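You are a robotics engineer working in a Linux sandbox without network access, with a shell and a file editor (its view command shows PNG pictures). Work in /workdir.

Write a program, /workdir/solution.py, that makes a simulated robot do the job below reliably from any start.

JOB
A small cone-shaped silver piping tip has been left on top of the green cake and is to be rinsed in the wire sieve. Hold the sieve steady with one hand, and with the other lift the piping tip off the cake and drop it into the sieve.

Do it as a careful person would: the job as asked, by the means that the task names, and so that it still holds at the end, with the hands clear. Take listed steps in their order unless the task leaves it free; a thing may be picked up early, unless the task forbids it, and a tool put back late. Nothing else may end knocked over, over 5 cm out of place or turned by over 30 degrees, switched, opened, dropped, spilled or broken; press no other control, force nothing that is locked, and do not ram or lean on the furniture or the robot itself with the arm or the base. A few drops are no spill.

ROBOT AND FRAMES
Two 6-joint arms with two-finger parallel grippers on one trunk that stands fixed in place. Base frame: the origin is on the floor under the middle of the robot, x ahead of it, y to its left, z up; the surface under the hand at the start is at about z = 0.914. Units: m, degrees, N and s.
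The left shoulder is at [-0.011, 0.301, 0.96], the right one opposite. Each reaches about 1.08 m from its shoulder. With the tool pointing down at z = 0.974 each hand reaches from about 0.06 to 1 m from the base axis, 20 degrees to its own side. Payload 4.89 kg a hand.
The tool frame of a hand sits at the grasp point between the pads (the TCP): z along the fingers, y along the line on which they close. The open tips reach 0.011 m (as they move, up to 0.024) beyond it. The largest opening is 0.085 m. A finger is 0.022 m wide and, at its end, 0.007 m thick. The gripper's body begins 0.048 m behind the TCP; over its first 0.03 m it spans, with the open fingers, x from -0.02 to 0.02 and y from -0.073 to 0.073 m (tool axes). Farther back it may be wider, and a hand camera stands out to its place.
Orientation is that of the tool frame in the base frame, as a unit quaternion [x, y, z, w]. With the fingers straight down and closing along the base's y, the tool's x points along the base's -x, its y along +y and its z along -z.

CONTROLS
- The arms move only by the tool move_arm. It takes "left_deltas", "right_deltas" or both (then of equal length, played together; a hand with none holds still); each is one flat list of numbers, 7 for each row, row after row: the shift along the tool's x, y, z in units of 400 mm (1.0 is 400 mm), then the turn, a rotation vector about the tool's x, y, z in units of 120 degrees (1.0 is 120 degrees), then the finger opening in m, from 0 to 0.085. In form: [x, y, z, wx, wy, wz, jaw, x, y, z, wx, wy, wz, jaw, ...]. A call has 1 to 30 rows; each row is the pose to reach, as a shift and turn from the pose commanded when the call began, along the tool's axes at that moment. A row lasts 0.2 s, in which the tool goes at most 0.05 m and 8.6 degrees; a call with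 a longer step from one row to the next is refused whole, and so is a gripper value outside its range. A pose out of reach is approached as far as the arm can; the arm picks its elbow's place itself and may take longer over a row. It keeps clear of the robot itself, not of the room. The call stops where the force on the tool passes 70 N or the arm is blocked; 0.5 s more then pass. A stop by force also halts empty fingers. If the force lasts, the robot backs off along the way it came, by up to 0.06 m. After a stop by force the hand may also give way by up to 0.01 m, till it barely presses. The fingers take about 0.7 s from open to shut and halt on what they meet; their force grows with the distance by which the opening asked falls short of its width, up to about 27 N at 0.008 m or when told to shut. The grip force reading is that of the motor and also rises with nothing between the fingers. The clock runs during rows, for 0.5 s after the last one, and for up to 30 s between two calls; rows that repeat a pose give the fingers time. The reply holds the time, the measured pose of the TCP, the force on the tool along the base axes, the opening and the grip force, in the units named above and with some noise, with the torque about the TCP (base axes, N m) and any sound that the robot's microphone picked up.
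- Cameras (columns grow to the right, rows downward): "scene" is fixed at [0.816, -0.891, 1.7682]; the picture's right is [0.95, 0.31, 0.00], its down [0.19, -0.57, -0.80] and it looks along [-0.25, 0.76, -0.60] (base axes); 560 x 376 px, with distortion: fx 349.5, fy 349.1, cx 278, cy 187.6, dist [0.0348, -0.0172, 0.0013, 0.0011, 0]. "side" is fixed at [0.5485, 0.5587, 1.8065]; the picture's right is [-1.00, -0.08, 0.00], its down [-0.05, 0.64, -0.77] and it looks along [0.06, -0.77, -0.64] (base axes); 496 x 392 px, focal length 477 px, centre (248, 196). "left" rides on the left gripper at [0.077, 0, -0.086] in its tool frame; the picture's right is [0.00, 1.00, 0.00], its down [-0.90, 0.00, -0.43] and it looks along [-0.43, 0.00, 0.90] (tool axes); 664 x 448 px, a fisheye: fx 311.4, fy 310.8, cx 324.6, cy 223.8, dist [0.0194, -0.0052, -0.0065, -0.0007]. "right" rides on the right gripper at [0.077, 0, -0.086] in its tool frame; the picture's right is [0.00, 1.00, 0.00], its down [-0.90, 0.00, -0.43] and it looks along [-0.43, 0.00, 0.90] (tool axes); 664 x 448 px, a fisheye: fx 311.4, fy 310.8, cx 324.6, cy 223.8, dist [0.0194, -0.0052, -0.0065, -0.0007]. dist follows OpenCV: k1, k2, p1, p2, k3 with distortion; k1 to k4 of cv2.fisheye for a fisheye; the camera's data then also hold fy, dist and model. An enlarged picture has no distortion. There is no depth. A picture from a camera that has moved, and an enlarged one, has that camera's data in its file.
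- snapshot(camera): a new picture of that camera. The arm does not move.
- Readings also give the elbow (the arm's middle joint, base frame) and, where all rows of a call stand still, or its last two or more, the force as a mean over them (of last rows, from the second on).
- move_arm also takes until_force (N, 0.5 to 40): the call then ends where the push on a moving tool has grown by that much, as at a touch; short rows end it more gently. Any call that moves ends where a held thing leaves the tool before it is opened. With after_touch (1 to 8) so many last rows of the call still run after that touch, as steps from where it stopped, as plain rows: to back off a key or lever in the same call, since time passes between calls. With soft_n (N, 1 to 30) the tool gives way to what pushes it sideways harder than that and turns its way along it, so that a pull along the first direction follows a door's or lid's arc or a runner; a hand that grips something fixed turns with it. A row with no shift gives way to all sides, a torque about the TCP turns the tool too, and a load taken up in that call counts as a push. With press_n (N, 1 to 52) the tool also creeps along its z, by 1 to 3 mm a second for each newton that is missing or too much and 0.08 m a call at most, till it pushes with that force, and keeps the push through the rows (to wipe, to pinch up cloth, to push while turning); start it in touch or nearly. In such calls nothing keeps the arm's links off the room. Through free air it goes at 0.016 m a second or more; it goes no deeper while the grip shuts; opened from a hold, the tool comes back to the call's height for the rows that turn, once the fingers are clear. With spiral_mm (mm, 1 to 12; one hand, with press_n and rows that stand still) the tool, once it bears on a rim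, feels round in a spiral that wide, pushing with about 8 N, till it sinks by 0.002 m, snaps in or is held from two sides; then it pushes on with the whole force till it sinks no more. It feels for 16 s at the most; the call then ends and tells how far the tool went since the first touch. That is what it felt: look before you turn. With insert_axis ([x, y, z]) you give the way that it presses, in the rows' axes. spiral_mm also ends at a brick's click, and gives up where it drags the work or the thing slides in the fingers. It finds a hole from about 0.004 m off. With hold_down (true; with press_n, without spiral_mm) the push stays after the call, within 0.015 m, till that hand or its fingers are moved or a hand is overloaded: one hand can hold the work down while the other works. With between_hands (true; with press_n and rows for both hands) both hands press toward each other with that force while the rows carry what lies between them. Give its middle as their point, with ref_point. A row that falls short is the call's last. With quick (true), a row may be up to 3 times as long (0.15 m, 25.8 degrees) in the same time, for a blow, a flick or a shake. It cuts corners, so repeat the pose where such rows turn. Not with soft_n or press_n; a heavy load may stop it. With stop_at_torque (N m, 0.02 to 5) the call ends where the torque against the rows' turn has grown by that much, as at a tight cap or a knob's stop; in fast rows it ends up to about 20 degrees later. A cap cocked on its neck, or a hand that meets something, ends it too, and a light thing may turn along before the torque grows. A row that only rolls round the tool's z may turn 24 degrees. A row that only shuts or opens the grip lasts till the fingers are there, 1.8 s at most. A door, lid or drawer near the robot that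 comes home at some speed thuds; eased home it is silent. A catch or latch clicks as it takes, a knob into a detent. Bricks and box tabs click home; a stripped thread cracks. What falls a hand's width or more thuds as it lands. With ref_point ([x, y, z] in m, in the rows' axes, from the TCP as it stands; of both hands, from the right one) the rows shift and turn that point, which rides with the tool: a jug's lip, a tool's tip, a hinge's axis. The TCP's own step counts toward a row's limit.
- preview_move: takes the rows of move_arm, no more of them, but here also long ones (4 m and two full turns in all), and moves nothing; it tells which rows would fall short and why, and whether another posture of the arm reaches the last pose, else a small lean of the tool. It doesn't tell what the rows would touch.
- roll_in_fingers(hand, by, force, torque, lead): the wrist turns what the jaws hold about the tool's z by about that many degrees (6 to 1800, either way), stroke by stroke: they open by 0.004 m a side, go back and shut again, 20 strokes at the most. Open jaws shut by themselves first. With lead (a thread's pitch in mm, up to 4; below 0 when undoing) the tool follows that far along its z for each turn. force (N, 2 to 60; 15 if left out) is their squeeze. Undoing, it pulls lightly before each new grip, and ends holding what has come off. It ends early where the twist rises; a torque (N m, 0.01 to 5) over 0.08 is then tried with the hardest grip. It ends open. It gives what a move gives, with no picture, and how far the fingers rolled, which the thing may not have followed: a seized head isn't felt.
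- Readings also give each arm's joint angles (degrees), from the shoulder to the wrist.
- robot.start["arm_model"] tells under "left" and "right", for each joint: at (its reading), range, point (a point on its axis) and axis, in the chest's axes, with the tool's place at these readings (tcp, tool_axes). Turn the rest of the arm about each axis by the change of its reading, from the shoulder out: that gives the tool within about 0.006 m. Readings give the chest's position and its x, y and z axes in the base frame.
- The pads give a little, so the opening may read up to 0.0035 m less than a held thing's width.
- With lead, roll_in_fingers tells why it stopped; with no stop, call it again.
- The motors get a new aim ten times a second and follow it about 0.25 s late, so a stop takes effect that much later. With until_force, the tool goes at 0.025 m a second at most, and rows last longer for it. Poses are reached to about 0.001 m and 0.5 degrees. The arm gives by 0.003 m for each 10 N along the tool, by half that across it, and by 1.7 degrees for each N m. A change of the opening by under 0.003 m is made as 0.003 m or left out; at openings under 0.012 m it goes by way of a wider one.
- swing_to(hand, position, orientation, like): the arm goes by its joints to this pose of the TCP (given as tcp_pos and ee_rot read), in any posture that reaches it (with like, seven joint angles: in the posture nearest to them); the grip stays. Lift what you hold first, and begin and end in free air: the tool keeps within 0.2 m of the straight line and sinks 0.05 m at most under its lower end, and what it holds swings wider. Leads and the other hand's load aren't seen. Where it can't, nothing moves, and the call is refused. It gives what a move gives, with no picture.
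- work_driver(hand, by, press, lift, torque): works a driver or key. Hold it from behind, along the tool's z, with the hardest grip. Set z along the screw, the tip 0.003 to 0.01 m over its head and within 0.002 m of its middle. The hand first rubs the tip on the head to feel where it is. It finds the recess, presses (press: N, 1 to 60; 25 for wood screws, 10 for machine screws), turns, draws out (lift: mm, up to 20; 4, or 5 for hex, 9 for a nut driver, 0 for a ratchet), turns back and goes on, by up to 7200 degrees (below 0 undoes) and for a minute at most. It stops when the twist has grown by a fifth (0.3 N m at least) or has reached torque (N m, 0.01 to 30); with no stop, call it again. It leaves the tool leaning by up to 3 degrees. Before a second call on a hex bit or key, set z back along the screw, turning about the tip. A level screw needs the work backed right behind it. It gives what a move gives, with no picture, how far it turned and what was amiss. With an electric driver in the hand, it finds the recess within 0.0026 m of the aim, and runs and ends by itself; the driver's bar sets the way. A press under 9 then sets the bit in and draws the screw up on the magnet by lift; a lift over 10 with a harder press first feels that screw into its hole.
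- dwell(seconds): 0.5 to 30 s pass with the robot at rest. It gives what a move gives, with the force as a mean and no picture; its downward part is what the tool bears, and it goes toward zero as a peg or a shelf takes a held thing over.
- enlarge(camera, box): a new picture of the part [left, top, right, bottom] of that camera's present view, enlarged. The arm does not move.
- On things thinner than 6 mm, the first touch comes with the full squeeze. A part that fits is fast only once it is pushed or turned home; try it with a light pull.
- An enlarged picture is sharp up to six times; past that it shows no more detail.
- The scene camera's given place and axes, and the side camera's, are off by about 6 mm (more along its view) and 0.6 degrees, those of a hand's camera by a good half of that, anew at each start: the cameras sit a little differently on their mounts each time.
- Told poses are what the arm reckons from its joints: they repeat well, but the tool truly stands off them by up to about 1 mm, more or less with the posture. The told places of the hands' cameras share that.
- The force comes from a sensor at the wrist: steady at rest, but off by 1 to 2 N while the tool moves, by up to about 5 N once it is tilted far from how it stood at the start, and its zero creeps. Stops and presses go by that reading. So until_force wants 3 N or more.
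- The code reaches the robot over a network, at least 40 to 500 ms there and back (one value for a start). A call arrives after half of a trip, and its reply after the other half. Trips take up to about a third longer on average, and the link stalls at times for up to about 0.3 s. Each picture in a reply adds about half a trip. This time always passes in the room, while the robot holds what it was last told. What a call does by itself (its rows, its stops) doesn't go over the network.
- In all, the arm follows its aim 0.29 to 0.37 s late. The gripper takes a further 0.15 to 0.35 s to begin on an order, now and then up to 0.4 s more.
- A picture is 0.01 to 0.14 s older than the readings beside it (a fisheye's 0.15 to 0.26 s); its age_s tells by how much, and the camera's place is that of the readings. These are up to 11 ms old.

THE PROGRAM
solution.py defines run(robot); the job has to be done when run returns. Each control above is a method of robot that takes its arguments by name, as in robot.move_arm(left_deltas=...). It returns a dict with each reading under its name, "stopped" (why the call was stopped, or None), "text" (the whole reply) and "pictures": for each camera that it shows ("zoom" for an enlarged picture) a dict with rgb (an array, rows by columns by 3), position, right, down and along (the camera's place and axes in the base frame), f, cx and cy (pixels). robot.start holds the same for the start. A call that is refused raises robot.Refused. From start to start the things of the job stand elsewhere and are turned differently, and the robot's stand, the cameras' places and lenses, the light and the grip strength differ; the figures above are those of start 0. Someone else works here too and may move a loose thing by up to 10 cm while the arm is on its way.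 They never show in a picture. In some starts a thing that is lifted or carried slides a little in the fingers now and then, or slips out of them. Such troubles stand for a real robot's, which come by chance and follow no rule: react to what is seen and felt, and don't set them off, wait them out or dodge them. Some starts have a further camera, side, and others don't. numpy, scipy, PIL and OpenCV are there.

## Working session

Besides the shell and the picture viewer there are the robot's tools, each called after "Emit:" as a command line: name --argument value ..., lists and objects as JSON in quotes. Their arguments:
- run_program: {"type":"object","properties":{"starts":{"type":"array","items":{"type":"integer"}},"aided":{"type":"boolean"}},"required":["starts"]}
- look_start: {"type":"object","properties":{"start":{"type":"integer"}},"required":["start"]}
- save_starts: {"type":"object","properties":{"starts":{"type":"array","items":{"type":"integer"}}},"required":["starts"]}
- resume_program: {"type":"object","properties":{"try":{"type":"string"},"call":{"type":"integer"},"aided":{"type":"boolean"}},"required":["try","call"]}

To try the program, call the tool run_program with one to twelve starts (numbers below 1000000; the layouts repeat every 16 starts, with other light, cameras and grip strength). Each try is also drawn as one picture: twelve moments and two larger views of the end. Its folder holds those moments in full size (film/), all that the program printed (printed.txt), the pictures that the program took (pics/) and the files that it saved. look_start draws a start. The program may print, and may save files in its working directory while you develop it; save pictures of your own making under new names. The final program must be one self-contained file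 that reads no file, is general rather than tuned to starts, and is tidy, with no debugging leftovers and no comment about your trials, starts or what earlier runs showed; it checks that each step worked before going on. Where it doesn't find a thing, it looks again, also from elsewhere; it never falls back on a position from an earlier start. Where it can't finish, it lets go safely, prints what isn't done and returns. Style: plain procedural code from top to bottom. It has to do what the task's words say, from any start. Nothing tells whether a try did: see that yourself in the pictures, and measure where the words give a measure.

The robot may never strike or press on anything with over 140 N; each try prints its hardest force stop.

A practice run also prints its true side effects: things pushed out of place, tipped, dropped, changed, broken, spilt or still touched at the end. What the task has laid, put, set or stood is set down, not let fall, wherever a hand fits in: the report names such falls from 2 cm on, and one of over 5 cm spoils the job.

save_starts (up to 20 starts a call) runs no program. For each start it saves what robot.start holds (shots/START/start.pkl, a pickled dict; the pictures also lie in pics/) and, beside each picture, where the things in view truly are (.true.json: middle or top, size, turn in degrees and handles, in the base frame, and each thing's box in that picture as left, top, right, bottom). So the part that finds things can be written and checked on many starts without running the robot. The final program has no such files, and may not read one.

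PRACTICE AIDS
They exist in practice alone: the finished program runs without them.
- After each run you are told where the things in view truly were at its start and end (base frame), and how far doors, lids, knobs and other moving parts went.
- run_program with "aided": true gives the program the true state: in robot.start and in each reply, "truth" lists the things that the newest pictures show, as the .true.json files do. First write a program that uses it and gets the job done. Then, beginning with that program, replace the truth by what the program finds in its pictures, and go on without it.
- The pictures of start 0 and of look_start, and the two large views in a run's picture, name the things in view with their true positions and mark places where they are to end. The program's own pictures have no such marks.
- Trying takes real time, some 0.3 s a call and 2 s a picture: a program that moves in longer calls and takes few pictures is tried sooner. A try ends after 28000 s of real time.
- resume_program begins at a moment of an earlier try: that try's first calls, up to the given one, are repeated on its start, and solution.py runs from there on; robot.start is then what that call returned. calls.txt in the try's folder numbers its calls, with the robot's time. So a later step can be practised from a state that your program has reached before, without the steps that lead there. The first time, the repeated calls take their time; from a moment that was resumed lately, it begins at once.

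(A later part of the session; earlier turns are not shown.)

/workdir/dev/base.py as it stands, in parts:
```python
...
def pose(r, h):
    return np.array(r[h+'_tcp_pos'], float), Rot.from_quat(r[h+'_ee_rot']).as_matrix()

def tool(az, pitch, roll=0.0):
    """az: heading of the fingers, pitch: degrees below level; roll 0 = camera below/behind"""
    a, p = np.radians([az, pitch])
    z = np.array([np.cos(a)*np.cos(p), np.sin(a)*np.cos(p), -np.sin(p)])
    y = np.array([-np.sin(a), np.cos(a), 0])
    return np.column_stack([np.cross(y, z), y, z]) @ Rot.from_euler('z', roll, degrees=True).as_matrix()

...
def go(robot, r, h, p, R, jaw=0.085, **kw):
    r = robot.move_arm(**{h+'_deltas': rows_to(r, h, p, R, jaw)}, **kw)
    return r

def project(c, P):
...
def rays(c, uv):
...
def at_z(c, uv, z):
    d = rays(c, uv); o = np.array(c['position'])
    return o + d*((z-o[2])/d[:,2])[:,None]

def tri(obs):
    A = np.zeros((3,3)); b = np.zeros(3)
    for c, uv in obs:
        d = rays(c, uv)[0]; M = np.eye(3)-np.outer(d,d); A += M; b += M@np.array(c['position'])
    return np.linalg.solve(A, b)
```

View /workdir/runs/002_start0/film.png

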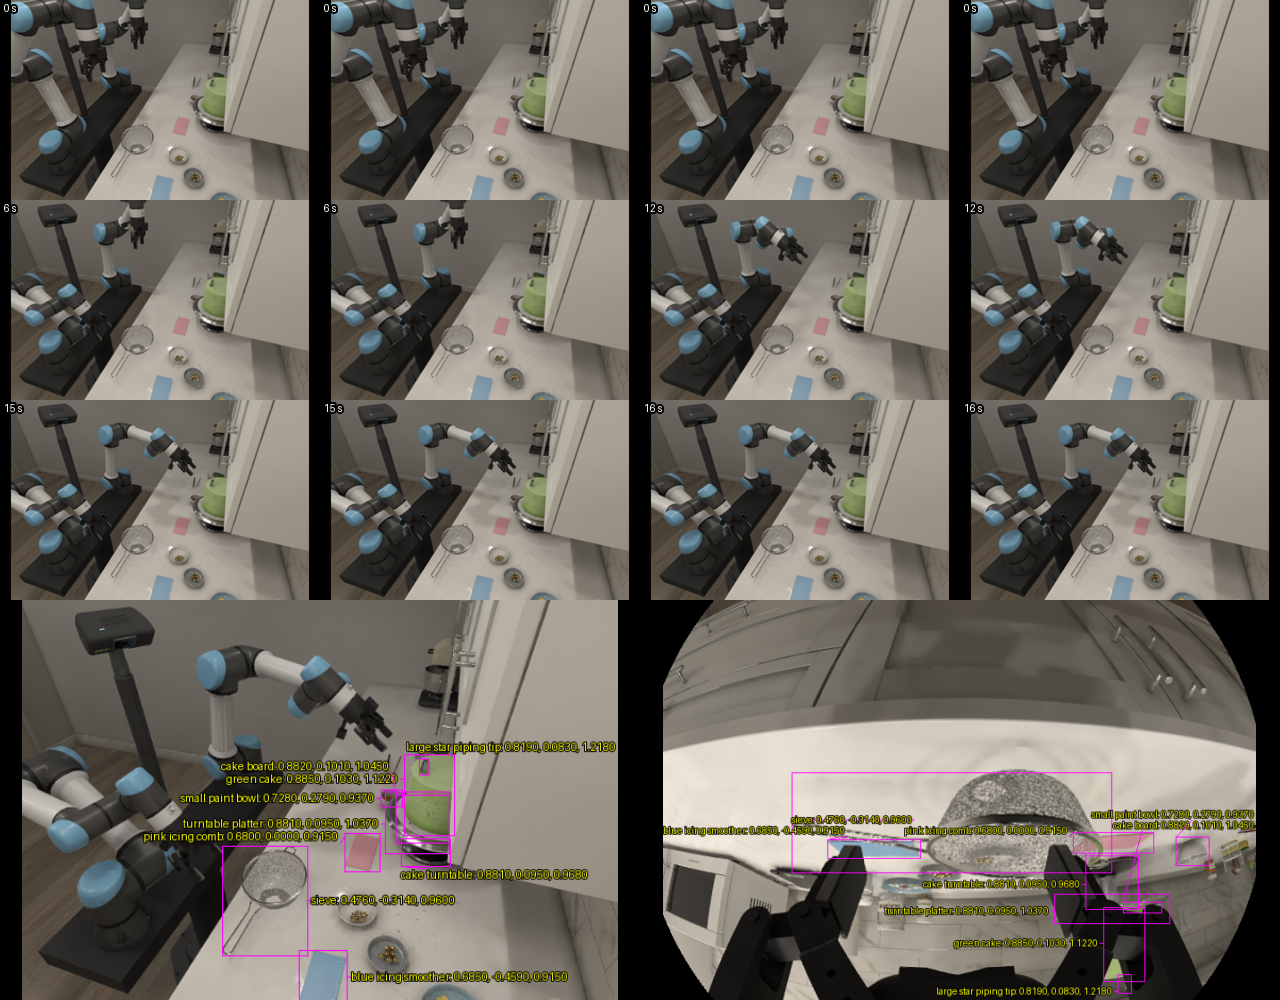

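```bash
cd /workdir; cat > dev/mont.py <<'EOF'
import sys, cv2, numpy as np
def mont(files, out, cols=3, w=600, h=450):
    ims=[]
    for f in files:
        im=cv2.imread(f) if isinstance(f,str) else f
        s=min(w/im.shape[1],h/im.shape[0]); im=cv2.resize(im,None,fx=s,fy=s,interpolation=cv2.INTER_AREA if s<1 else cv2.INTER_CUBIC)
        c=np.zeros((h,w,3),np.uint8); c[:im.shape[0],:im.shape[1]]=im[:h,:w]
        if isinstance(f,str): cv2.putText(c,f.split('/')[-1][:-4] ,(4,14),0,0.45,(0,255,255),1)
        ims.append(c)
    while len(ims)%cols: ims.append(np.zeros((h,w,3),np.uint8))
    cv2.imwrite(out,np.vstack([np.hstack(ims[i:i+cols]) for i in range(0,len(ims),cols)]))
if __name__=='__main__':
    mont(sys.argv[4:], 'pics/m.png', int(sys.argv[1]), int(sys.argv[2]), int(sys.argv[3]))
EOF
P=runs/002_start0/pics; python3 dev/mont.py 3 620 520 $P/002_zoom.png $P/009_zoom.png $P/014_left.png $P/015_zoom.png $P/017_zoom.png $P/019_zoom.png
```

```text
(no output)
```

View /workdir/pics/m.png

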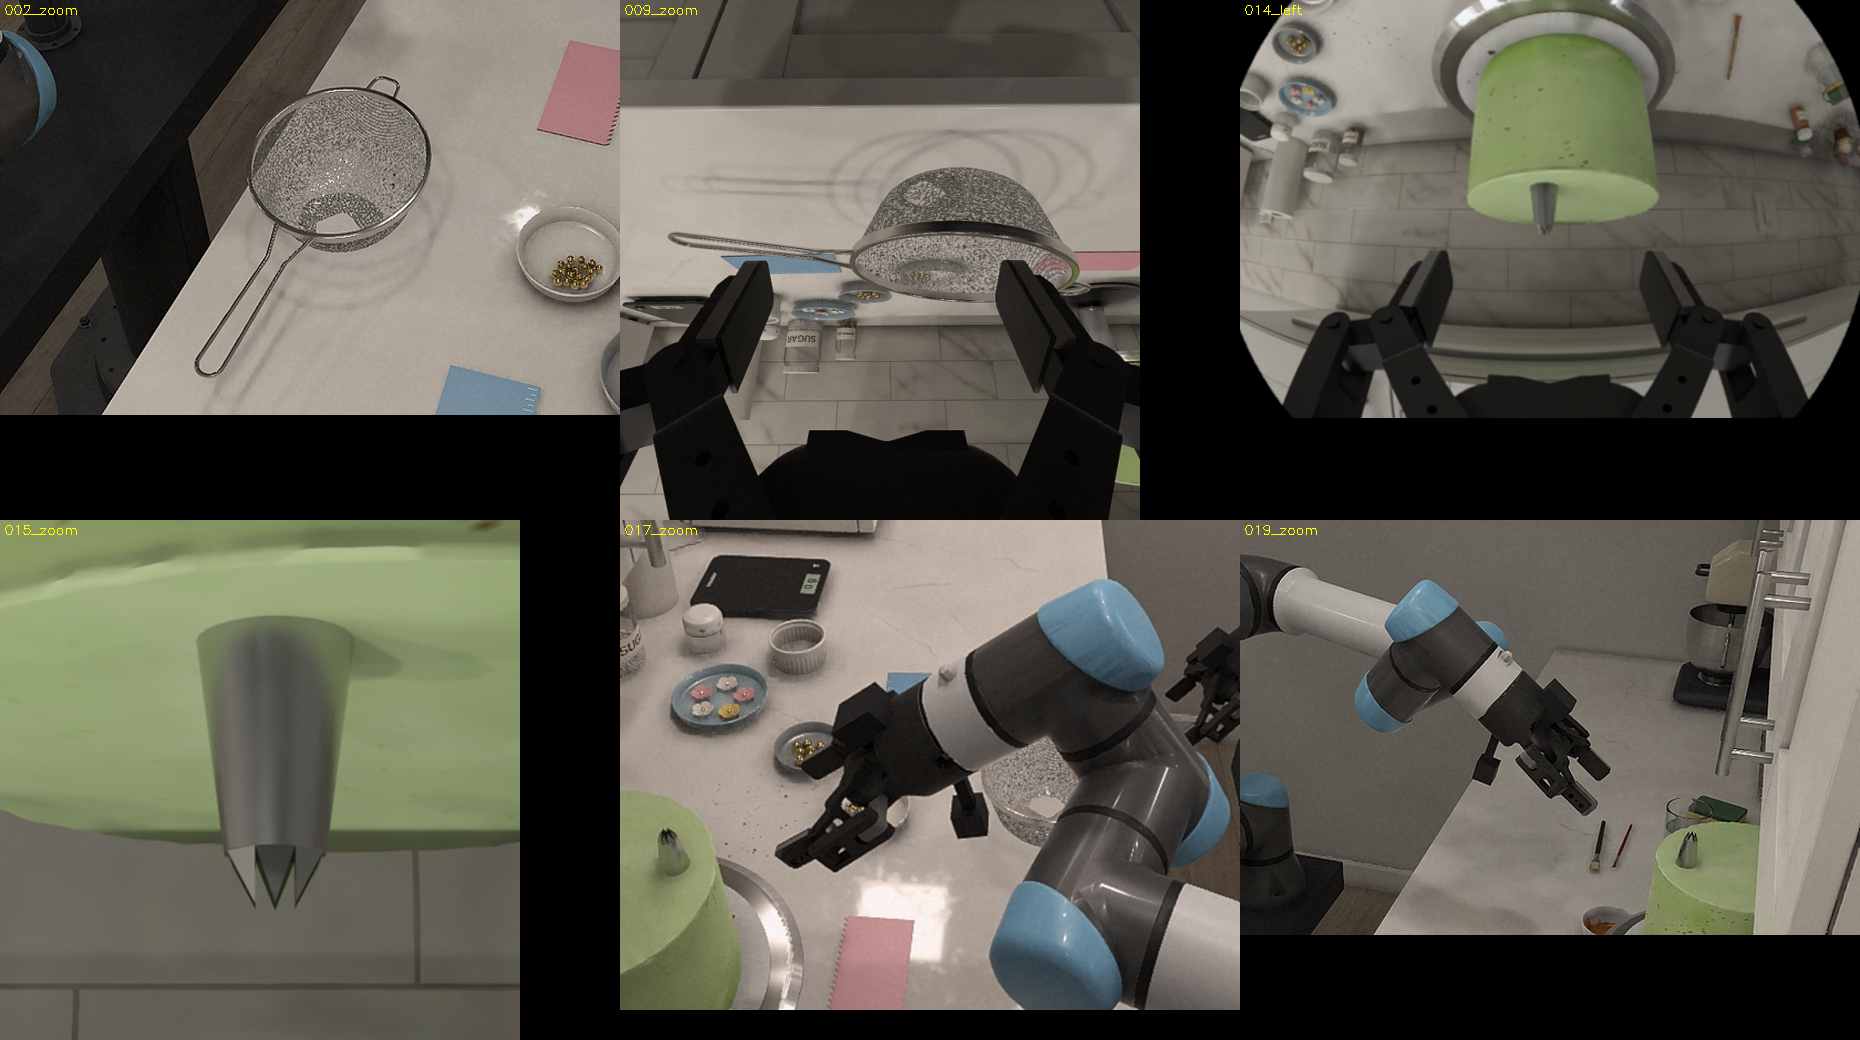

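```bash
cd /workdir; cat > dev/m1.py <<'EOF'
import sys, json; sys.path.insert(0,'dev')
from base import *
np.set_printoptions(precision=4, suppress=True)
def L(f):
    c=json.load(open(f+'.json')); c['rgb']=cv2.imread(f+'.png')[:,:,::-1]; return c
P='runs/002_start0/pics/'
z19=L(P+'019_zoom'); sd=L(P+'000_side'); sc=L(P+'000_scene'); l14=L(P+'014_left'); z2=L(P+'002_zoom'); z9=L(P+'009_zoom'); r0=L(P+'000_right')
print('handle bottom', tri([(z19,(435,228.5)),(sd,(97,135))]))
# overlay candidate cabinet edges
def line(c,a,b,col,im,s):
    uv=project(c,np.linspace(a,b,60))*s+(s-1)/2
    cv2.polylines(im,[uv.astype(np.int32)],False,col,1)
# bottom front edge: plane through the scene camera & plane through side camera
def plane(c,u1,u2):
    d=rays(c,[u1,u2]); n=np.cross(d[0],d[1]); return n/np.linalg.norm(n), np.array(c['position'])
n1,o1=plane(sd,(0,212),(60,143)); 
d=rays(sc,[(402,247)])[0]; o=np.array(sc['position'])
t=n1@(o1-o)/(n1@d); print('corner',o+t*d)
cv2.imwrite('pics/a.png',np.hstack([cv2.resize(sd['rgb'][:300,:200,::-1],None,fx=3,fy=3,interpolation=cv2.INTER_CUBIC),cv2.resize(sc['rgb'][:300,300:500,::-1],None,fx=3,fy=3,interpolation=cv2.INTER_CUBIC), cv2.resize(l14['rgb'][148:448,0:260,::-1],None,fx=3,fy=3,interpolation=cv2.INTER_CUBIC)]))
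s=520/664
print('handle end', tri([(z9,((668-620)/s,237/s)),(r0,(229,191))]), tri([(z9,((668-620)/s,237/s)),(z2,(203/1.107,376/1.107))]))
EOF
python3 dev/m1.py
```

```text
handle bottom [ 0.8422 -0.083   1.385 ]
corner [ 0.8809 -0.465   1.3648]
handle end [ 0.458  -0.4846  0.9671] [ 0.4651 -0.4962  0.9622]
```

View /workdir/pics/a.png

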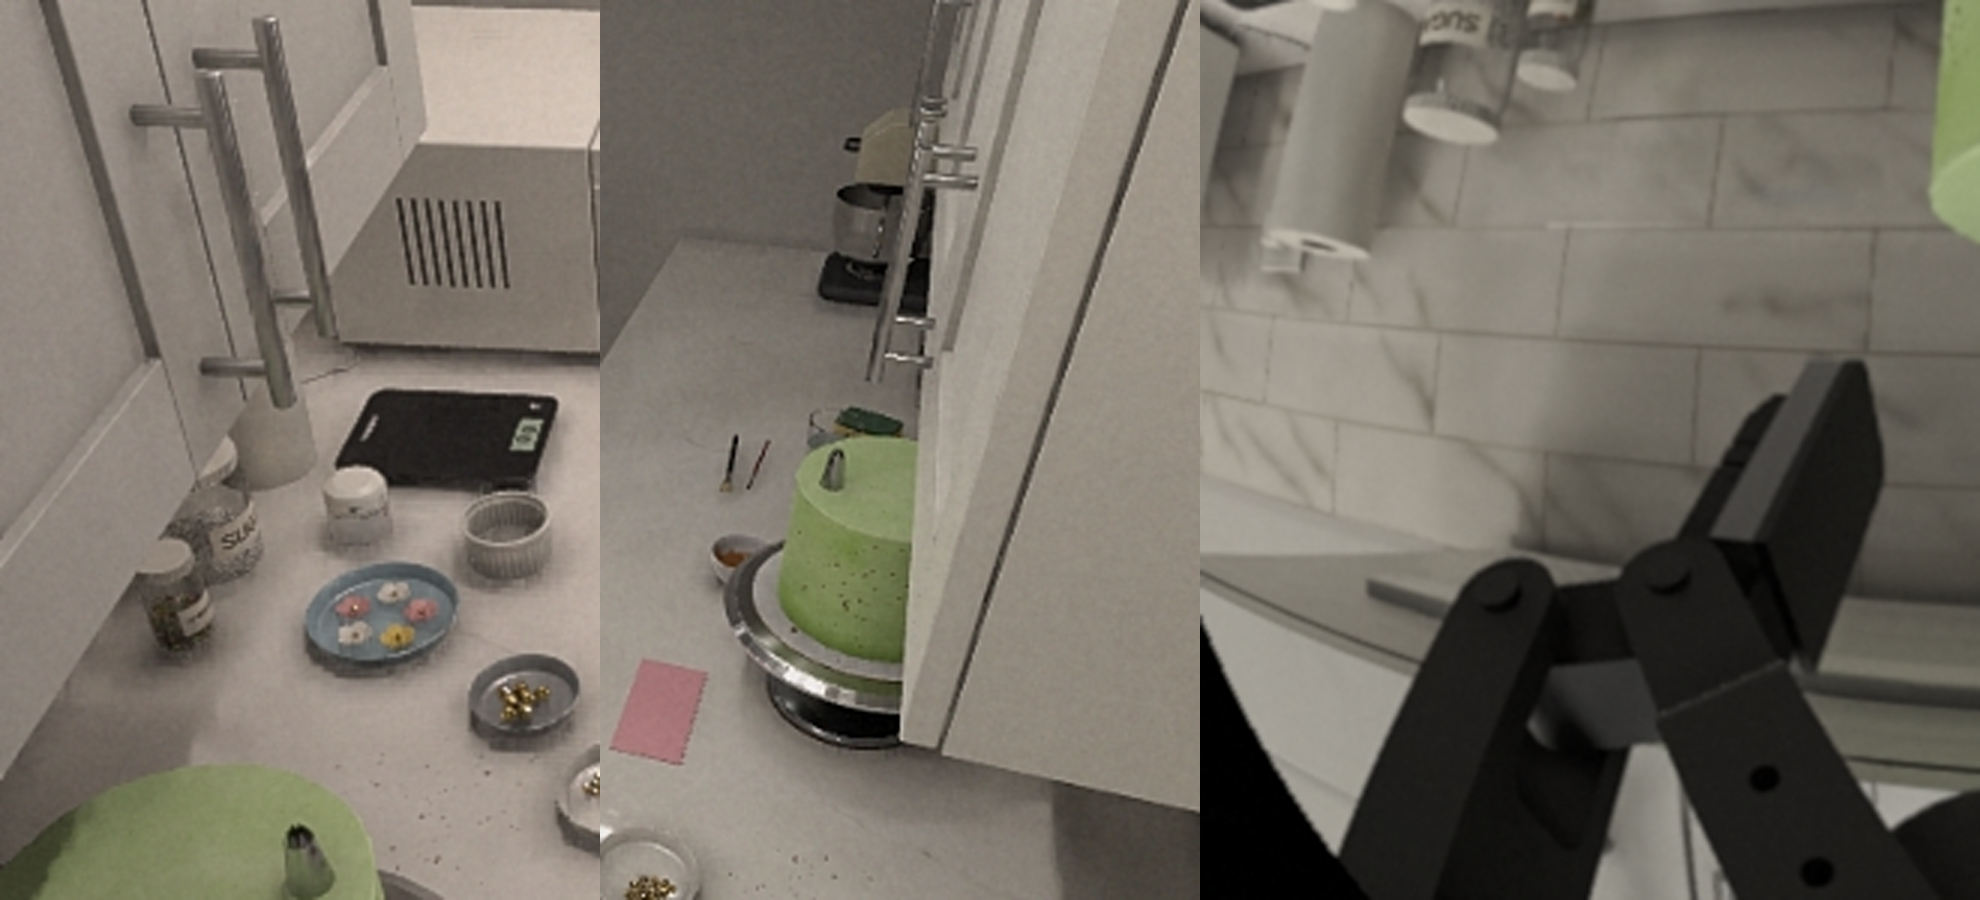

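```bash
cd /workdir; df -h . | tail -1; cat > dev/kin.py <<'EOF'
import sys, json; sys.path.insert(0,'dev')
from base import *
np.set_printoptions(precision=3, suppress=True, linewidth=160)
def arm_points(side, p, R):
    s = 1 if side=='left' else -1
    b = np.array([0.06, 0.42*s, 0.96]); z = R[:,2]
    c = p - 0.242*z
    d = c-b; rho=np.hypot(d[0],d[1]); th=np.arctan2(d[1],d[0])+s*np.arcsin(0.134/rho)
    u=np.array([np.cos(th),np.sin(th),0]); n=s*np.array([np.sin(th),-np.cos(th),0])
    a=np.cross(n,z)*s; sn=np.linalg.norm(a); a/=sn
    w2=c-0.1*a; w1=w2-0.127*n
    r,h=(w1-b)@u,(w1-b)[2]; D=np.hypot(r,h)
    if D>0.817: return None, D
    al=np.arctan2(h,r)+np.arccos((0.425**2+D*D-0.392**2)/(2*0.425*D))
    e=b+0.425*(np.cos(al)*u+np.sin(al)*np.array([0,0,1]))
    return dict(b=b,sh=b+0.138*n,eo=e+0.138*n,e=e+0.007*n,w1=w1,w2=w2,c=c,q6=np.degrees(np.arccos(n@z)),n=n,a=a,z=z), D
if __name__=='__main__':
    s=pickle.load(open('shots/0/start.pkl','rb'))
    print(arm_points('left',*pose(s,'left'))); print(arm_points('right',*pose(s,'right')))
    for i in range(16):
        s=pickle.load(open(f'shots/{i}/start.pkl','rb')); t=json.load(open(f'shots/{i}/pics/000_scene.true.json'))['things']
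        tip=np.array(t[1]['centre'])+[0,0,0.008]; out=[]
        for side in ('left','right'):
            out.append([round(min(arm_points(side,tip,tool(az,pt))[1] for az in range(-40,50,5)),3) for pt in (45,30)])
        # counter's front edge from the right camera
        c=s['pictures']['right']; g=c['rgb'].astype(float).sum(2); col=cv2.GaussianBlur(g,(0,0),1)[:,100:130].mean(1) ; v=np.argmax(np.diff(col[100:240]))+100.5
        edge=at_z(c,[(115,v)],0.914)[0]
        # pink comb
        c=s['pictures']['left']; im=c['rgb'].astype(int); m=((im[...,0]-im[...,1])/(im[...,0]+1.)); m=m-np.median(m[170:230,200:450]); m=(m>0.10)&(im[...,2]>0.9*im[...,1]); m[:200]=0; m[330:]=0
        n,lab,st,cen=cv2.connectedComponentsWithStats(m.astype(np.uint8)); k=1+np.argmax(st[1:,4]); comb=at_z(c,[cen[k]],0.915)[0]
        print(i,t[0]['yaw'],'need (max .817) L/R at 45,30:',out,'edge',round(edge[0],3),'comb',comb[:2],'tip-comb',(tip-comb)[:2])
EOF
python3 dev/kin.py
```

```text
/dev/vda        252G  1.5G   80G   2% /
({'b': array([0.06, 0.42, 0.96]), 'sh': array([-0.011,  0.301,  0.96 ]), 'eo': array([0.038, 0.272, 1.381]), 'e': array([0.105, 0.385, 1.381]), 'w1': array([0.361, 0.233, 1.637]), 'w2': array([0.295, 0.124, 1.637]), 'c': array([0.381, 0.072, 1.637]), 'q6': np.float64(90.0), 'n': array([-0.512, -0.859,  0.   ]), 'a': array([ 0.859, -0.512,  0.   ]), 'z': array([ 0.,  0., -1.])}, np.float64(0.7638689276222449))
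({'b': array([ 0.06, -0.42,  0.96]), 'sh': array([ 0.072, -0.283,  0.96 ]), 'eo': array([-0.03 , -0.273,  1.372]), 'e': array([-0.042, -0.404,  1.372]), 'w1': array([ 0.246, -0.43 ,  1.637]), 'w2': array([ 0.257, -0.303,  1.637]), 'c': array([ 0.357, -0.312,  1.637]), 'q6': np.float64(90.0), 'n': array([ 0.089,  0.996, -0.   ]), 'a': array([ 0.996, -0.089, -0.   ]), 'z': array([ 0.,  0., -1.])}, np.float64(0.7019118667640291))
0 -95.0 need (max .817) L/R at 45,30: [[np.float64(0.681), np.float64(0.632)], [np.float64(0.752), np.float64(0.705)]] edge 0.367 comb [0.671 0.001] tip-comb [0.148 0.082]
1 -81.0 need (max .817) L/R at 45,30: [[np.float64(0.705), np.float64(0.656)], [np.float64(0.794), np.float64(0.749)]] edge 0.363 comb [0.68  0.052] tip-comb [0.179 0.057]
2 -80.0 need (max .817) L/R at 45,30: [[np.float64(0.664), np.float64(0.613)], [np.float64(0.809), np.float64(0.764)]] edge 0.369 comb [0.681 0.049] tip-comb [0.151 0.125]
3 98.0 need (max .817) L/R at 45,30: [[np.float64(0.692), np.float64(0.642)], [np.float64(0.777), np.float64(0.731)]] edge 0.368 comb [0.682 0.056] tip-comb [0.158 0.046]
4 107.0 need (max .817) L/R at 45,30: [[np.float64(0.615), np.float64(0.561)], [np.float64(0.754), np.float64(0.707)]] edge 0.316 comb [0.623 0.047] tip-comb [0.142 0.114]
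5 89.0 need (max .817) L/R at 45,30: [[np.float64(0.679), np.float64(0.629)], [np.float64(0.747), np.float64(0.7)]] edge 0.32 comb [ 0.622 -0.003] tip-comb [0.193 0.083]
6 87.0 need (max .817) L/R at 45,30: [[np.float64(0.663), np.float64(0.612)], [np.float64(0.811), np.float64(0.766)]] edge 0.362 comb [0.677 0.046] tip-comb [0.155 0.132]
7 86.0 need (max .817) L/R at 45,30: [[np.float64(0.663), np.float64(0.612)], [np.float64(0.79), np.float64(0.744)]] edge 0.37 comb [0.68  0.096] tip-comb [0.143 0.055]
8 -93.0 need (max .817) L/R at 45,30: [[np.float64(0.662), np.float64(0.611)], [np.float64(0.806), np.float64(0.761)]] edge 0.321 comb [0.628 0.01 ] tip-comb [0.201 0.163]
9 93.0 need (max .817) L/R at 45,30: [[np.float64(0.702), np.float64(0.653)], [np.float64(0.866), np.float64(0.823)]] edge 0.418 comb [0.723 0.047] tip-comb [0.164 0.159]
10 87.0 need (max .817) L/R at 45,30: [[np.float64(0.643), np.float64(0.592)], [np.float64(0.821), np.float64(0.776)]] edge 0.368 comb [0.671 0.103] tip-comb [0.147 0.11 ]
11 -91.0 need (max .817) L/R at 45,30: [[np.float64(0.736), np.float64(0.688)], [np.float64(0.852), np.float64(0.808)]] edge 0.404 comb [0.726 0.093] tip-comb [0.184 0.054]
12 100.0 need (max .817) L/R at 45,30: [[np.float64(0.687), np.float64(0.638)], [np.float64(0.803), np.float64(0.758)]] edge 0.368 comb [ 0.676 -0.   ] tip-comb [0.173 0.14 ]
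13 98.0 need (max .817) L/R at 45,30: [[np.float64(0.657), np.float64(0.606)], [np.float64(0.783), np.float64(0.738)]] edge 0.369 comb [0.675 0.051] tip-comb [0.14  0.099]
14 98.0 need (max .817) L/R at 45,30: [[np.float64(0.678), np.float64(0.628)], [np.float64(0.814), np.float64(0.769)]] edge 0.365 comb [0.67  0.006] tip-comb [0.176 0.159]
15 -87.0 need (max .817) L/R at 45,30: [[np.float64(0.692), np.float64(0.643)], [np.float64(0.83), np.float64(0.786)]] edge 0.364 comb [0.673 0.051] tip-comb [0.192 0.119]
```

```bash
cd /workdir; cat > dev/aided1.py <<'EOF'

LOG = []
def truth(r):
    return {t['name']: t for t in r.get('truth', [])}
def keep(tag, r, cam, rr=None):
    c = dict(r['pictures'][cam]); c['rgb'] = cv2.imencode('.png', c['rgb'])[1]
    LOG.append(dict(tag=tag, cam=c, truth=truth(r), read={k: v for k, v in (rr or r).items() if k not in ('pictures', 'truth', 'text')}))
def short(tag, r, h):
    print(tag, r['t'], r['stopped'], r[h+'_tcp_pos'], 'w', r[h+'_grip_width'], r[h+'_grasp_force'], 'F', r.get(h+'_mean force', r[h+'_ft_force']), r[h+'_joint angles'], [l for l in r['text'].split('\n') if not l.startswith(('left_', 'right_', 't:', 'chest', 'left joints', 'right joints'))])
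def run(robot):
    try:
        job(robot)
    finally:
        pickle.dump(LOG, open('log.pkl', 'wb'))
def job(robot):
    r = robot.start
    TIP = 'large star piping tip'
    T = dict(truth(r))
    def shot(tag, cam, pts=None, pad=20):
        s = robot.snapshot(camera=cam); keep(tag, s, cam, r); T.update(truth(s))
        if pts is not None:
            c = s['pictures'][cam]; uv = project(c, pts); H, W = c['rgb'].shape[:2]
            box = [int(max(0, uv[:,0].min()-pad)), int(max(0, uv[:,1].min()-pad)), int(min(W, uv[:,0].max()+pad)), int(min(H, uv[:,1].max()+pad))]
            keep(tag+'_z', robot.enlarge(camera=cam, box=box), 'zoom', r)
        print('   ', tag, {k[-5:]: (v['centre'], v['yaw'], v['tilt']) for k, v in truth(s).items() if k in (TIP, 'sieve')})
    def sieve():
        t = T['sieve']; a = np.radians(t['yaw']); e = np.array([np.cos(a), np.sin(a), 0])
        c = np.array(t['centre']) - 0.0655*e; c[2] = 0.994
        return c, e
    def outline():
        c, e = sieve(); n = np.array([-e[1], e[0], 0])
        return np.array([c+0.24*e-[0,0,.03], c-0.11*e, c+0.085*n, c-0.085*n])
    def mv(tag, h, p, R, jaw=0.085, **kw):
        nonlocal r
        r = go(robot, r, h, p, R, jaw, **kw); short(tag, r, h)
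    c, e = sieve(); mid = c+0.0655*e
    mv('top', 'right', [mid[0]-0.013, mid[1], 1.24], tool(0, 90))
    shot('top', 'right', outline())
    for k in range(3):
        c, e = sieve()
        handle = e[1] < 0
        g = c+0.18*e+[0,0,-0.02] if handle else c-0.103*e+[0,0,0.01]
        d = -e if handle else e
        R = tool(np.degrees(np.arctan2(d[1], d[0])), 45)
        g = g - 0.012*R[:,2]
        mv('pre', 'right', g-0.04*d+[0,0,0.09], R)
        shot('pre', 'right', outline())
        if np.linalg.norm(sieve()[0]-c) > 0.003: print('MOVED'); continue
        mv('at', 'right', g, R, 0.07)
        shot('at', 'right')
        if np.linalg.norm(sieve()[0]-c) > 0.003: print('MOVED'); mv('pre', 'right', g-0.04*d+[0,0,0.09], R); continue
        break
    mv('shut', 'right', g, R, 0.0)
    shot('held', 'right')
    shot('held', 'scene', outline())
    Rh, gh, dh = R, g, d
    tip = np.array(T[TIP]['centre'])
    R = tool(0, 45)
    mv('look1', 'left', [tip[0]-0.20, tip[1]+0.05, 1.38], R)
    shot('look1', 'left', tip, 50)
    cake = np.array(T['green cake']['centre']); print('cake', cake)
    mv('look2', 'left', [cake[0]-0.15, cake[1], 1.31], R)
    shot('look2', 'left', np.array(T[TIP]['centre']), 60)
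    for k in range(3):
        tip = np.array(T[TIP]['centre']); g = tip+[0,0,0.008]
        mv('pre', 'left', g+[-0.06, 0, 0.04], R)
        shot('tpre', 'left', tip, 60)
        if np.linalg.norm(T[TIP]['centre']-tip) > 0.003: print('MOVED'); continue
        mv('at', 'left', g, R, 0.06)
        shot('tat', 'left')
        if np.linalg.norm(T[TIP]['centre']-tip) > 0.003: print('MOVED'); mv('pre', 'left', g+[-0.06, 0, 0.04], R); continue
        break
    mv('shut', 'left', g, R, 0.0)
    shot('tshut', 'left')
    mv('lift', 'left', g+[-0.01, 0, 0.02], R, 0.0)
    shot('tlift', 'left')
    mv('back', 'left', [cake[0]-0.24, g[1], g[2]+0.02], R, 0.0)
    shot('tback', 'left')
    c, e = sieve(); c = c+0.008*e
    az = np.degrees(np.arctan2(c[1]-0.42, c[0]-0.06))
    R = tool(-70, 72)
    mv('over', 'left', [c[0], c[1]+0.02, 1.10], R, 0.0)
    shot('tover', 'left')
    mv('down', 'left', [c[0], c[1], 0.96], R, 0.0)
    shot('tdown', 'left')
    shot('tdown', 'scene', outline())
    mv('open', 'left', [c[0], c[1], 0.96], R, 0.045)
    shot('topen', 'left')
    mv('up', 'left', [c[0], c[1]+0.02, 1.08], R, 0.085)
    shot('tup', 'left', outline()[1:], 0)
    mv('open', 'right', gh, Rh, 0.07)
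    mv('away', 'right', gh-0.08*dh+[0,0,0.1], Rh)
    shot('end', 'left')
EOF
cat dev/base.py dev/aided1.py > solution.py
```

```text
(no output)
```

Emit:
run_program --starts '[0,3]' --aided true

```text
start 0: the program crashed; ended at 15 s after 15 calls; force stops 0; side effects: sieve is still touched; picture: runs/003_start0/film.png
truly, at the start (base frame, m): sieve middle [0.476, -0.314, 0.96], turned -95.0 degrees; large star piping tip middle [0.819, 0.083, 1.218], turned 45.0 degrees
truly, at the end (base frame, m): sieve middle [0.476, -0.314, 0.96], turned -95.0 degrees; large star piping tip middle [0.819, 0.083, 1.218], turned 45.0 degrees; blue icing smoother middle [0.685, -0.459, 0.915], turned -87.0 degrees; small gold pearl middle [0.71, -0.272, 0.922], turned -90.0 degrees; small gold pearl middle [0.705, -0.264, 0.922], turned -90.0 degrees; small gold pearl middle [0.718, -0.269, 0.922], turned -90.0 degrees; small gold pearl middle [0.712, -0.259, 0.922], turned -90.0 degrees; small gold pearl middle [0.708, -0.252, 0.922], turned -90.0 degrees; small gold pearl middle [0.727, -0.27, 0.922], turned -90.0 degrees; small gold pearl middle [0.721, -0.261, 0.922], turned -90.0 degrees; small gold pearl middle [0.716, -0.252, 0.922], turned -90.0 degrees; small gold pearl middle [0.716, -0.243, 0.922], turned -90.0 degrees; small gold pearl middle [0.725, -0.253, 0.922], turned -90.0 degrees; white pearl dish middle [0.715, -0.24, 0.924], turned -90.0 degrees; small gold pearl middle [0.726, -0.24, 0.922], turned -90.0 degrees; large gold pearl middle [0.802, -0.351, 0.925], turned -90.0 degrees
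top 2.2 None [0.4627, -0.3135, 1.2399] w 0.0853 0.0 F [0.84, -0.18, -0.41] [-4.0, -11.3, 0.0, 85.7, 74.4, 90.0, -3.9] []
    top {'sieve': ([0.476, -0.314, 0.96], -95.0, 0), 'g tip': ([0.819, 0.083, 1.218], 45.0, 0)}
pre 6.5 None [0.4615, -0.4768, 1.0725] w 0.0853 0.0 F [1.35, 1.31, -1.01] [-47.9, -5.2, 0.0, 107.5, 68.2, 58.7, -142.5] []
    pre {'sieve': ([0.476, -0.314, 0.96], -95.0, 0), 'g tip': ([0.819, 0.083, 1.218], 45.0, 0)}
at 8.9 None [0.4654, -0.4361, 0.9827] w 0.0699 0.0 F [1.79, 0.94, -1.5] [-43.5, -3.1, 0.0, 119.9, 85.1, 56.6, -138.3] []
    at {'sieve': ([0.476, -0.314, 0.96], -95.0, 0), 'g tip': ([0.819, 0.083, 1.218], 45.0, 0)}
shut 11.2 None [0.4656, -0.4372, 0.9823] w 0.0261 27.2 F [1.09, 0.73, -0.68] [-43.8, -2.8, 0.0, 119.9, 84.7, 56.3, -139.0] []
    held {'sieve': ([0.476, -0.314, 0.96], -95.0, 0), 'g tip': ([0.819, 0.083, 1.218], 45.0, 0)}
    held {'sieve': ([0.476, -0.314, 0.96], -95.0, 0), 'g tip': ([0.819, 0.083, 1.218], 45.0, 0)}
look1 14.6 None [0.6186, 0.1331, 1.3799] w 0.0853 0.0 F [-0.16, -0.39, 1.43] [20.3, 1.4, 0.0, 74.1, 118.6, 103.9, 14.6] []
    look1 {'sieve': ([0.476, -0.314, 0.96], -95.0, 0), 'g tip': ([0.819, 0.083, 1.218], 45.0, 0)}
Traceback (most recent call last):
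  File "solution.py", line 76, in run
    job(robot)
    ~~~^^^^^^^
  File "solution.py", line 125, in job
    cake = np.array(T['green cake']['centre']); print('cake', cake)
                    ~^^^^^^^^^^^^^^
KeyError: 'green cake'

start 3: the program ran to its end; ended at 62 s after 46 calls; force stops 0; side effects: none; picture: runs/003_start3/film.png
truly, at the start (base frame, m): sieve middle [0.518, 0.057, 0.96], turned 98.0 degrees; large star piping tip middle [0.84, 0.102, 1.218], turned 94.0 degrees
truly, at the end (base frame, m): sieve middle [0.518, 0.057, 0.96], turned 98.0 degrees; large star piping tip middle [0.519, 0.02, 0.936], turned 10.0 degrees; pink icing comb middle [0.68, 0.05, 0.915], turned -90.0 degrees; small gold pearl middle [0.705, -0.214, 0.922], turned -90.0 degrees; small gold pearl middle [0.708, -0.202, 0.922], turned -90.0 degrees; small gold pearl middle [0.71, -0.222, 0.922], turned -90.0 degrees; small gold pearl middle [0.712, -0.209, 0.922], turned -90.0 degrees; small gold pearl middle [0.716, -0.193, 0.922], turned -90.0 degrees; small gold pearl middle [0.716, -0.202, 0.922], turned -90.0 degrees; white pearl dish middle [0.715, -0.19, 0.924], turned -90.0 degrees; small gold pearl middle [0.718, -0.219, 0.922], turned -90.0 degrees; small gold pearl middle [0.721, -0.211, 0.922], turned -90.0 degrees; small gold pearl middle [0.725, -0.203, 0.922], turned -90.0 degrees; small gold pearl middle [0.726, -0.19, 0.922], turned -90.0 degrees; small gold pearl middle [0.727, -0.22, 0.922], turned -90.0 degrees; small gold pearl middle [0.729, -0.21, 0.922], turned -90.0 degrees
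truly, parts that move: turntable platter turns from 0 (shut) to 360 (open) degrees: 0 at the start, 0 to 0 on the way, 0 at the end; third wall cupboard cupboard door turns from 0 (shut) to 94 (open) degrees: 0 at the start, 0 to 0 on the way, 0 at the end
   tpre {'sieve': ([0.518, 0.057, 0.96], 98.0, 0), 'g tip': ([0.894, 0.085, 1.218], 85.0, 0)}
MOVED
pre 30.5 None [0.8339, 0.0853, 1.2664] w 0.085 0.1 F [-1.07, -2.27, -0.92] [17.9, 30.4, 0.0, 53.3, 127.0, 102.7, 13.0] []
    tpre {'sieve': ([0.518, 0.057, 0.96], 98.0, 0), 'g tip': ([0.894, 0.085, 1.218], 85.0, 0)}
at 33.8 None [0.8941, 0.0846, 1.2262] w 0.0605 0.1 F [-1.43, -1.73, -0.76] [16.4, 39.0, 0.0, 45.6, 128.8, 101.5, 11.5] []
    tat {'sieve': ([0.518, 0.057, 0.96], 98.0, 0), 'g tip': ([0.894, 0.085, 1.218], 85.0, 0)}
shut 36.8 None [0.8941, 0.0846, 1.2261] w 0.0203 19.1 F [-1.44, -2.28, -1.08] [16.3, 39.1, 0.0, 45.2, 128.1, 101.1, 11.8] []
    tshut {'sieve': ([0.518, 0.057, 0.96], 98.0, 0), 'g tip': ([0.894, 0.084, 1.219], 85.0, 0)}
lift 39.1 None [0.8839, 0.0848, 1.2459] w 0.0203 19.7 F [-1.88, -2.01, -1.76] [16.8, 38.0, 0.0, 44.2, 125.8, 102.1, 12.1] []
    tlift {'sieve': ([0.518, 0.057, 0.96], 98.0, 0), 'g tip': ([0.884, 0.084, 1.238], 85.0, 0)}
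back 42.5 None [0.6451, 0.0854, 1.2453] w 0.0203 19.6 F [-2.61, -1.92, -1.71] [24.4, 6.9, 0.0, 88.0, 137.2, 107.0, 17.8] []
    tback {'sieve': ([0.518, 0.057, 0.96], 98.0, 0), 'g tip': ([0.645, 0.085, 1.238], 85.0, 0)}
over 46.6 None [0.5259, 0.0197, 1.1004] w 0.0195 19.7 F [-1.59, -0.63, 0.39] [22.7, 6.8, 0.0, 94.0, 113.3, 76.7, -45.8] []
    tover {'sieve': ([0.518, 0.057, 0.96], 98.0, 0), 'g tip': ([0.524, 0.025, 1.093], 15.0, 28)}
down 49.6 None [0.5255, 0.0005, 0.9603] w 0.0195 19.9 F [-0.99, -0.43, 0.32] [24.6, 15.3, 0.0, 105.7, 133.8, 77.2, -43.9] []
    tdown {'sieve': ([0.518, 0.057, 0.96], 98.0, 0), 'g tip': ([0.523, 0.006, 0.952], 15.0, 28)}
    tdown {'sieve': ([0.518, 0.057, 0.96], 98.0, 0), 'g tip': ([0.523, 0.006, 0.952], 15.0, 28)}
open 53.3 None [0.5266, 0.0008, 0.9593] w 0.0452 0.1 F [-1.1, -0.04, 1.12] [24.7, 15.5, 0.0, 105.4, 133.6, 77.7, -43.9] []
    topen {'sieve': ([0.518, 0.057, 0.96], 98.0, 0), 'g tip': ([0.519, 0.02, 0.936], 10.0, 6)}
up 56.3 None [0.5257, 0.0194, 1.0801] w 0.085 0.1 F [-1.26, -0.87, 0.25] [22.7, 7.5, 0.0, 96.2, 116.0, 76.8, -45.8] []
    tup {'sieve': ([0.518, 0.057, 0.96], 98.0, 0), 'g tip': ([0.519, 0.02, 0.936], 10.0, 6)}
open 59.3 None [0.5427, -0.1183, 1.013] w 0.071 0.0 F [-0.97, 0.52, 1.64] [-0.3, 8.2, 0.0, 109.7, 109.6, 45.3, -101.7] []
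away 61.6 None [0.5538, -0.1972, 1.1125] w 0.085 0.0 F [-0.82, 0.44, 1.76] [-9.0, 2.9, 0.0, 97.7, 84.4, 47.5, -113.0] []
    end {'sieve': ([0.518, 0.057, 0.96], 98.0, 0), 'g tip': ([0.519, 0.02, 0.936], 10.0, 6)}
```

```bash
cd /workdir; head -22 runs/003_start3/printed.txt | cut -c1-200; cat > dev/log.py <<'EOF'
import sys, pickle, cv2, numpy as np
sys.path.insert(0,'/workdir/dev')
from mont import mont
def load(run):
    L=pickle.load(open(f'/workdir/runs/{run}/log.pkl','rb'))
    for e in L: e['cam']['rgb']=cv2.imdecode(e['cam']['rgb'],1)
    return L
if __name__=='__main__':
    L=load(sys.argv[1]); tags=sys.argv[5:]; ims=[]
    for i,e in enumerate(L):
        if not tags or e['tag'] in tags or str(i) in tags:
            im=e['cam']['rgb'][:,:,::-1].copy(); cv2.putText(im,f"{i} {e['tag']}",(5,25),0,0.8,(0,255,255),2); ims.append(im)
    mont(ims,'/workdir/pics/m.png',int(sys.argv[2]),int(sys.argv[3]),int(sys.argv[4]))
EOF
python3 dev/log.py 003_start3 4 480 324 top_z pre at held held_z look2 look2_z tpre tat tshut tover tdown tdown_z topen tup
```

```text
top 2.9 None [0.5051, 0.0573, 1.2402] w 0.085 0.1 F [0.02, 0.21, 0.58] [35.2, 23.5, 0.0, 46.7, 70.3, 90.0, 35.2] []
    top {'sieve': ([0.518, 0.057, 0.96], 98.0, 0), 'g tip': ([0.84, 0.102, 1.218], 94.0, 0)}
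pre 8.8 None [0.5485, -0.1581, 1.1023] w 0.085 0.0 F [-0.61, 0.44, 2.0] [-4.6, 3.1, 0.0, 100.1, 91.1, 46.5, -107.4] []
    pre {'sieve': ([0.518, 0.057, 0.96], 98.0, 0), 'g tip': ([0.84, 0.102, 1.218], 94.0, 0)}
at 12.2 None [0.5418, -0.1181, 1.0131] w 0.0706 0.1 F [-0.16, 0.92, 1.57] [-0.3, 8.0, 0.0, 109.8, 109.6, 45.4, -101.7] []
    at {'sieve': ([0.518, 0.057, 0.96], 98.0, 0), 'g tip': ([0.84, 0.102, 1.218], 94.0, 0)}
shut 15.2 None [0.5426, -0.118, 1.0119] w 0.0335 20.2 F [-0.32, 0.29, 1.92] [-0.1, 8.2, 0.0, 109.6, 109.8, 45.8, -101.4] []
    held {'sieve': ([0.518, 0.057, 0.96], 98.0, 0), 'g tip': ([0.84, 0.102, 1.218], 94.0, 0)}
    held {'sieve': ([0.518, 0.057, 0.96], 98.0, 0), 'g tip': ([0.84, 0.102, 1.218], 94.0, 0)}
look1 20.3 None [0.6396, 0.1521, 1.3801] w 0.085 0.0 F [-1.07, -2.09, -0.86] [17.4, 2.4, 0.0, 73.3, 119.3, 102.4, 12.5] []
    look1 {'sieve': ([0.518, 0.057, 0.96], 98.0, 0), 'g tip': ([0.84, 0.102, 1.218], 94.0, 0)}
cake [0.885 0.153 1.122]
look2 23.8 None [0.735, 0.1523, 1.3095] w 0.085 0.1 F [-1.34, -2.43, -1.27] [14.3, 12.6, 0.0, 72.0, 128.5, 99.9, 10.0] []
    look2 {'sieve': ([0.518, 0.057, 0.96], 98.0, 0), 'g tip': ([0.84, 0.102, 1.218], 94.0, 0)}
pre 27.2 None [0.7802, 0.1026, 1.2662] w 0.085 0.1 F [-2.0, -2.13, -0.52] [17.9, 21.5, 0.0, 66.8, 132.1, 102.8, 12.9] []
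    tpre {'sieve': ([0.518, 0.057, 0.96], 98.0, 0), 'g tip': ([0.894, 0.085, 1.218], 85.0, 0)}
MOVED
pre 30.5 None [0.8339, 0.0853, 1.2664] w 0.085 0.1 F [-1.07, -2.27, -0.92] [17.9, 30.4, 0.0, 53.3, 127.0, 102.7, 13.0] []
    tpre {'sieve': ([0.518, 0.057, 0.96], 98.0, 0), 'g tip': ([0.894, 0.085, 1.218], 85.0, 0)}
at 33.8 None [0.8941, 0.0846, 1.2262] w 0.0605 0.1 F [-1.43, -1.73, -0.76] [16.4, 39.0, 0.0, 45.6, 128.8, 101.5, 11.5] []
    tat {'sieve': ([0.518, 0.057, 0.96], 98.0, 0), 'g tip': ([0.894, 0.085, 1.218], 85.0, 0)}
shut 36.8 None [0.8941, 0.0846, 1.2261] w 0.0203 19.1 F [-1.44, -2.28, -1.08] [16.3, 39.1, 0.0, 45.2, 128.1, 101.1, 11.8] []
```

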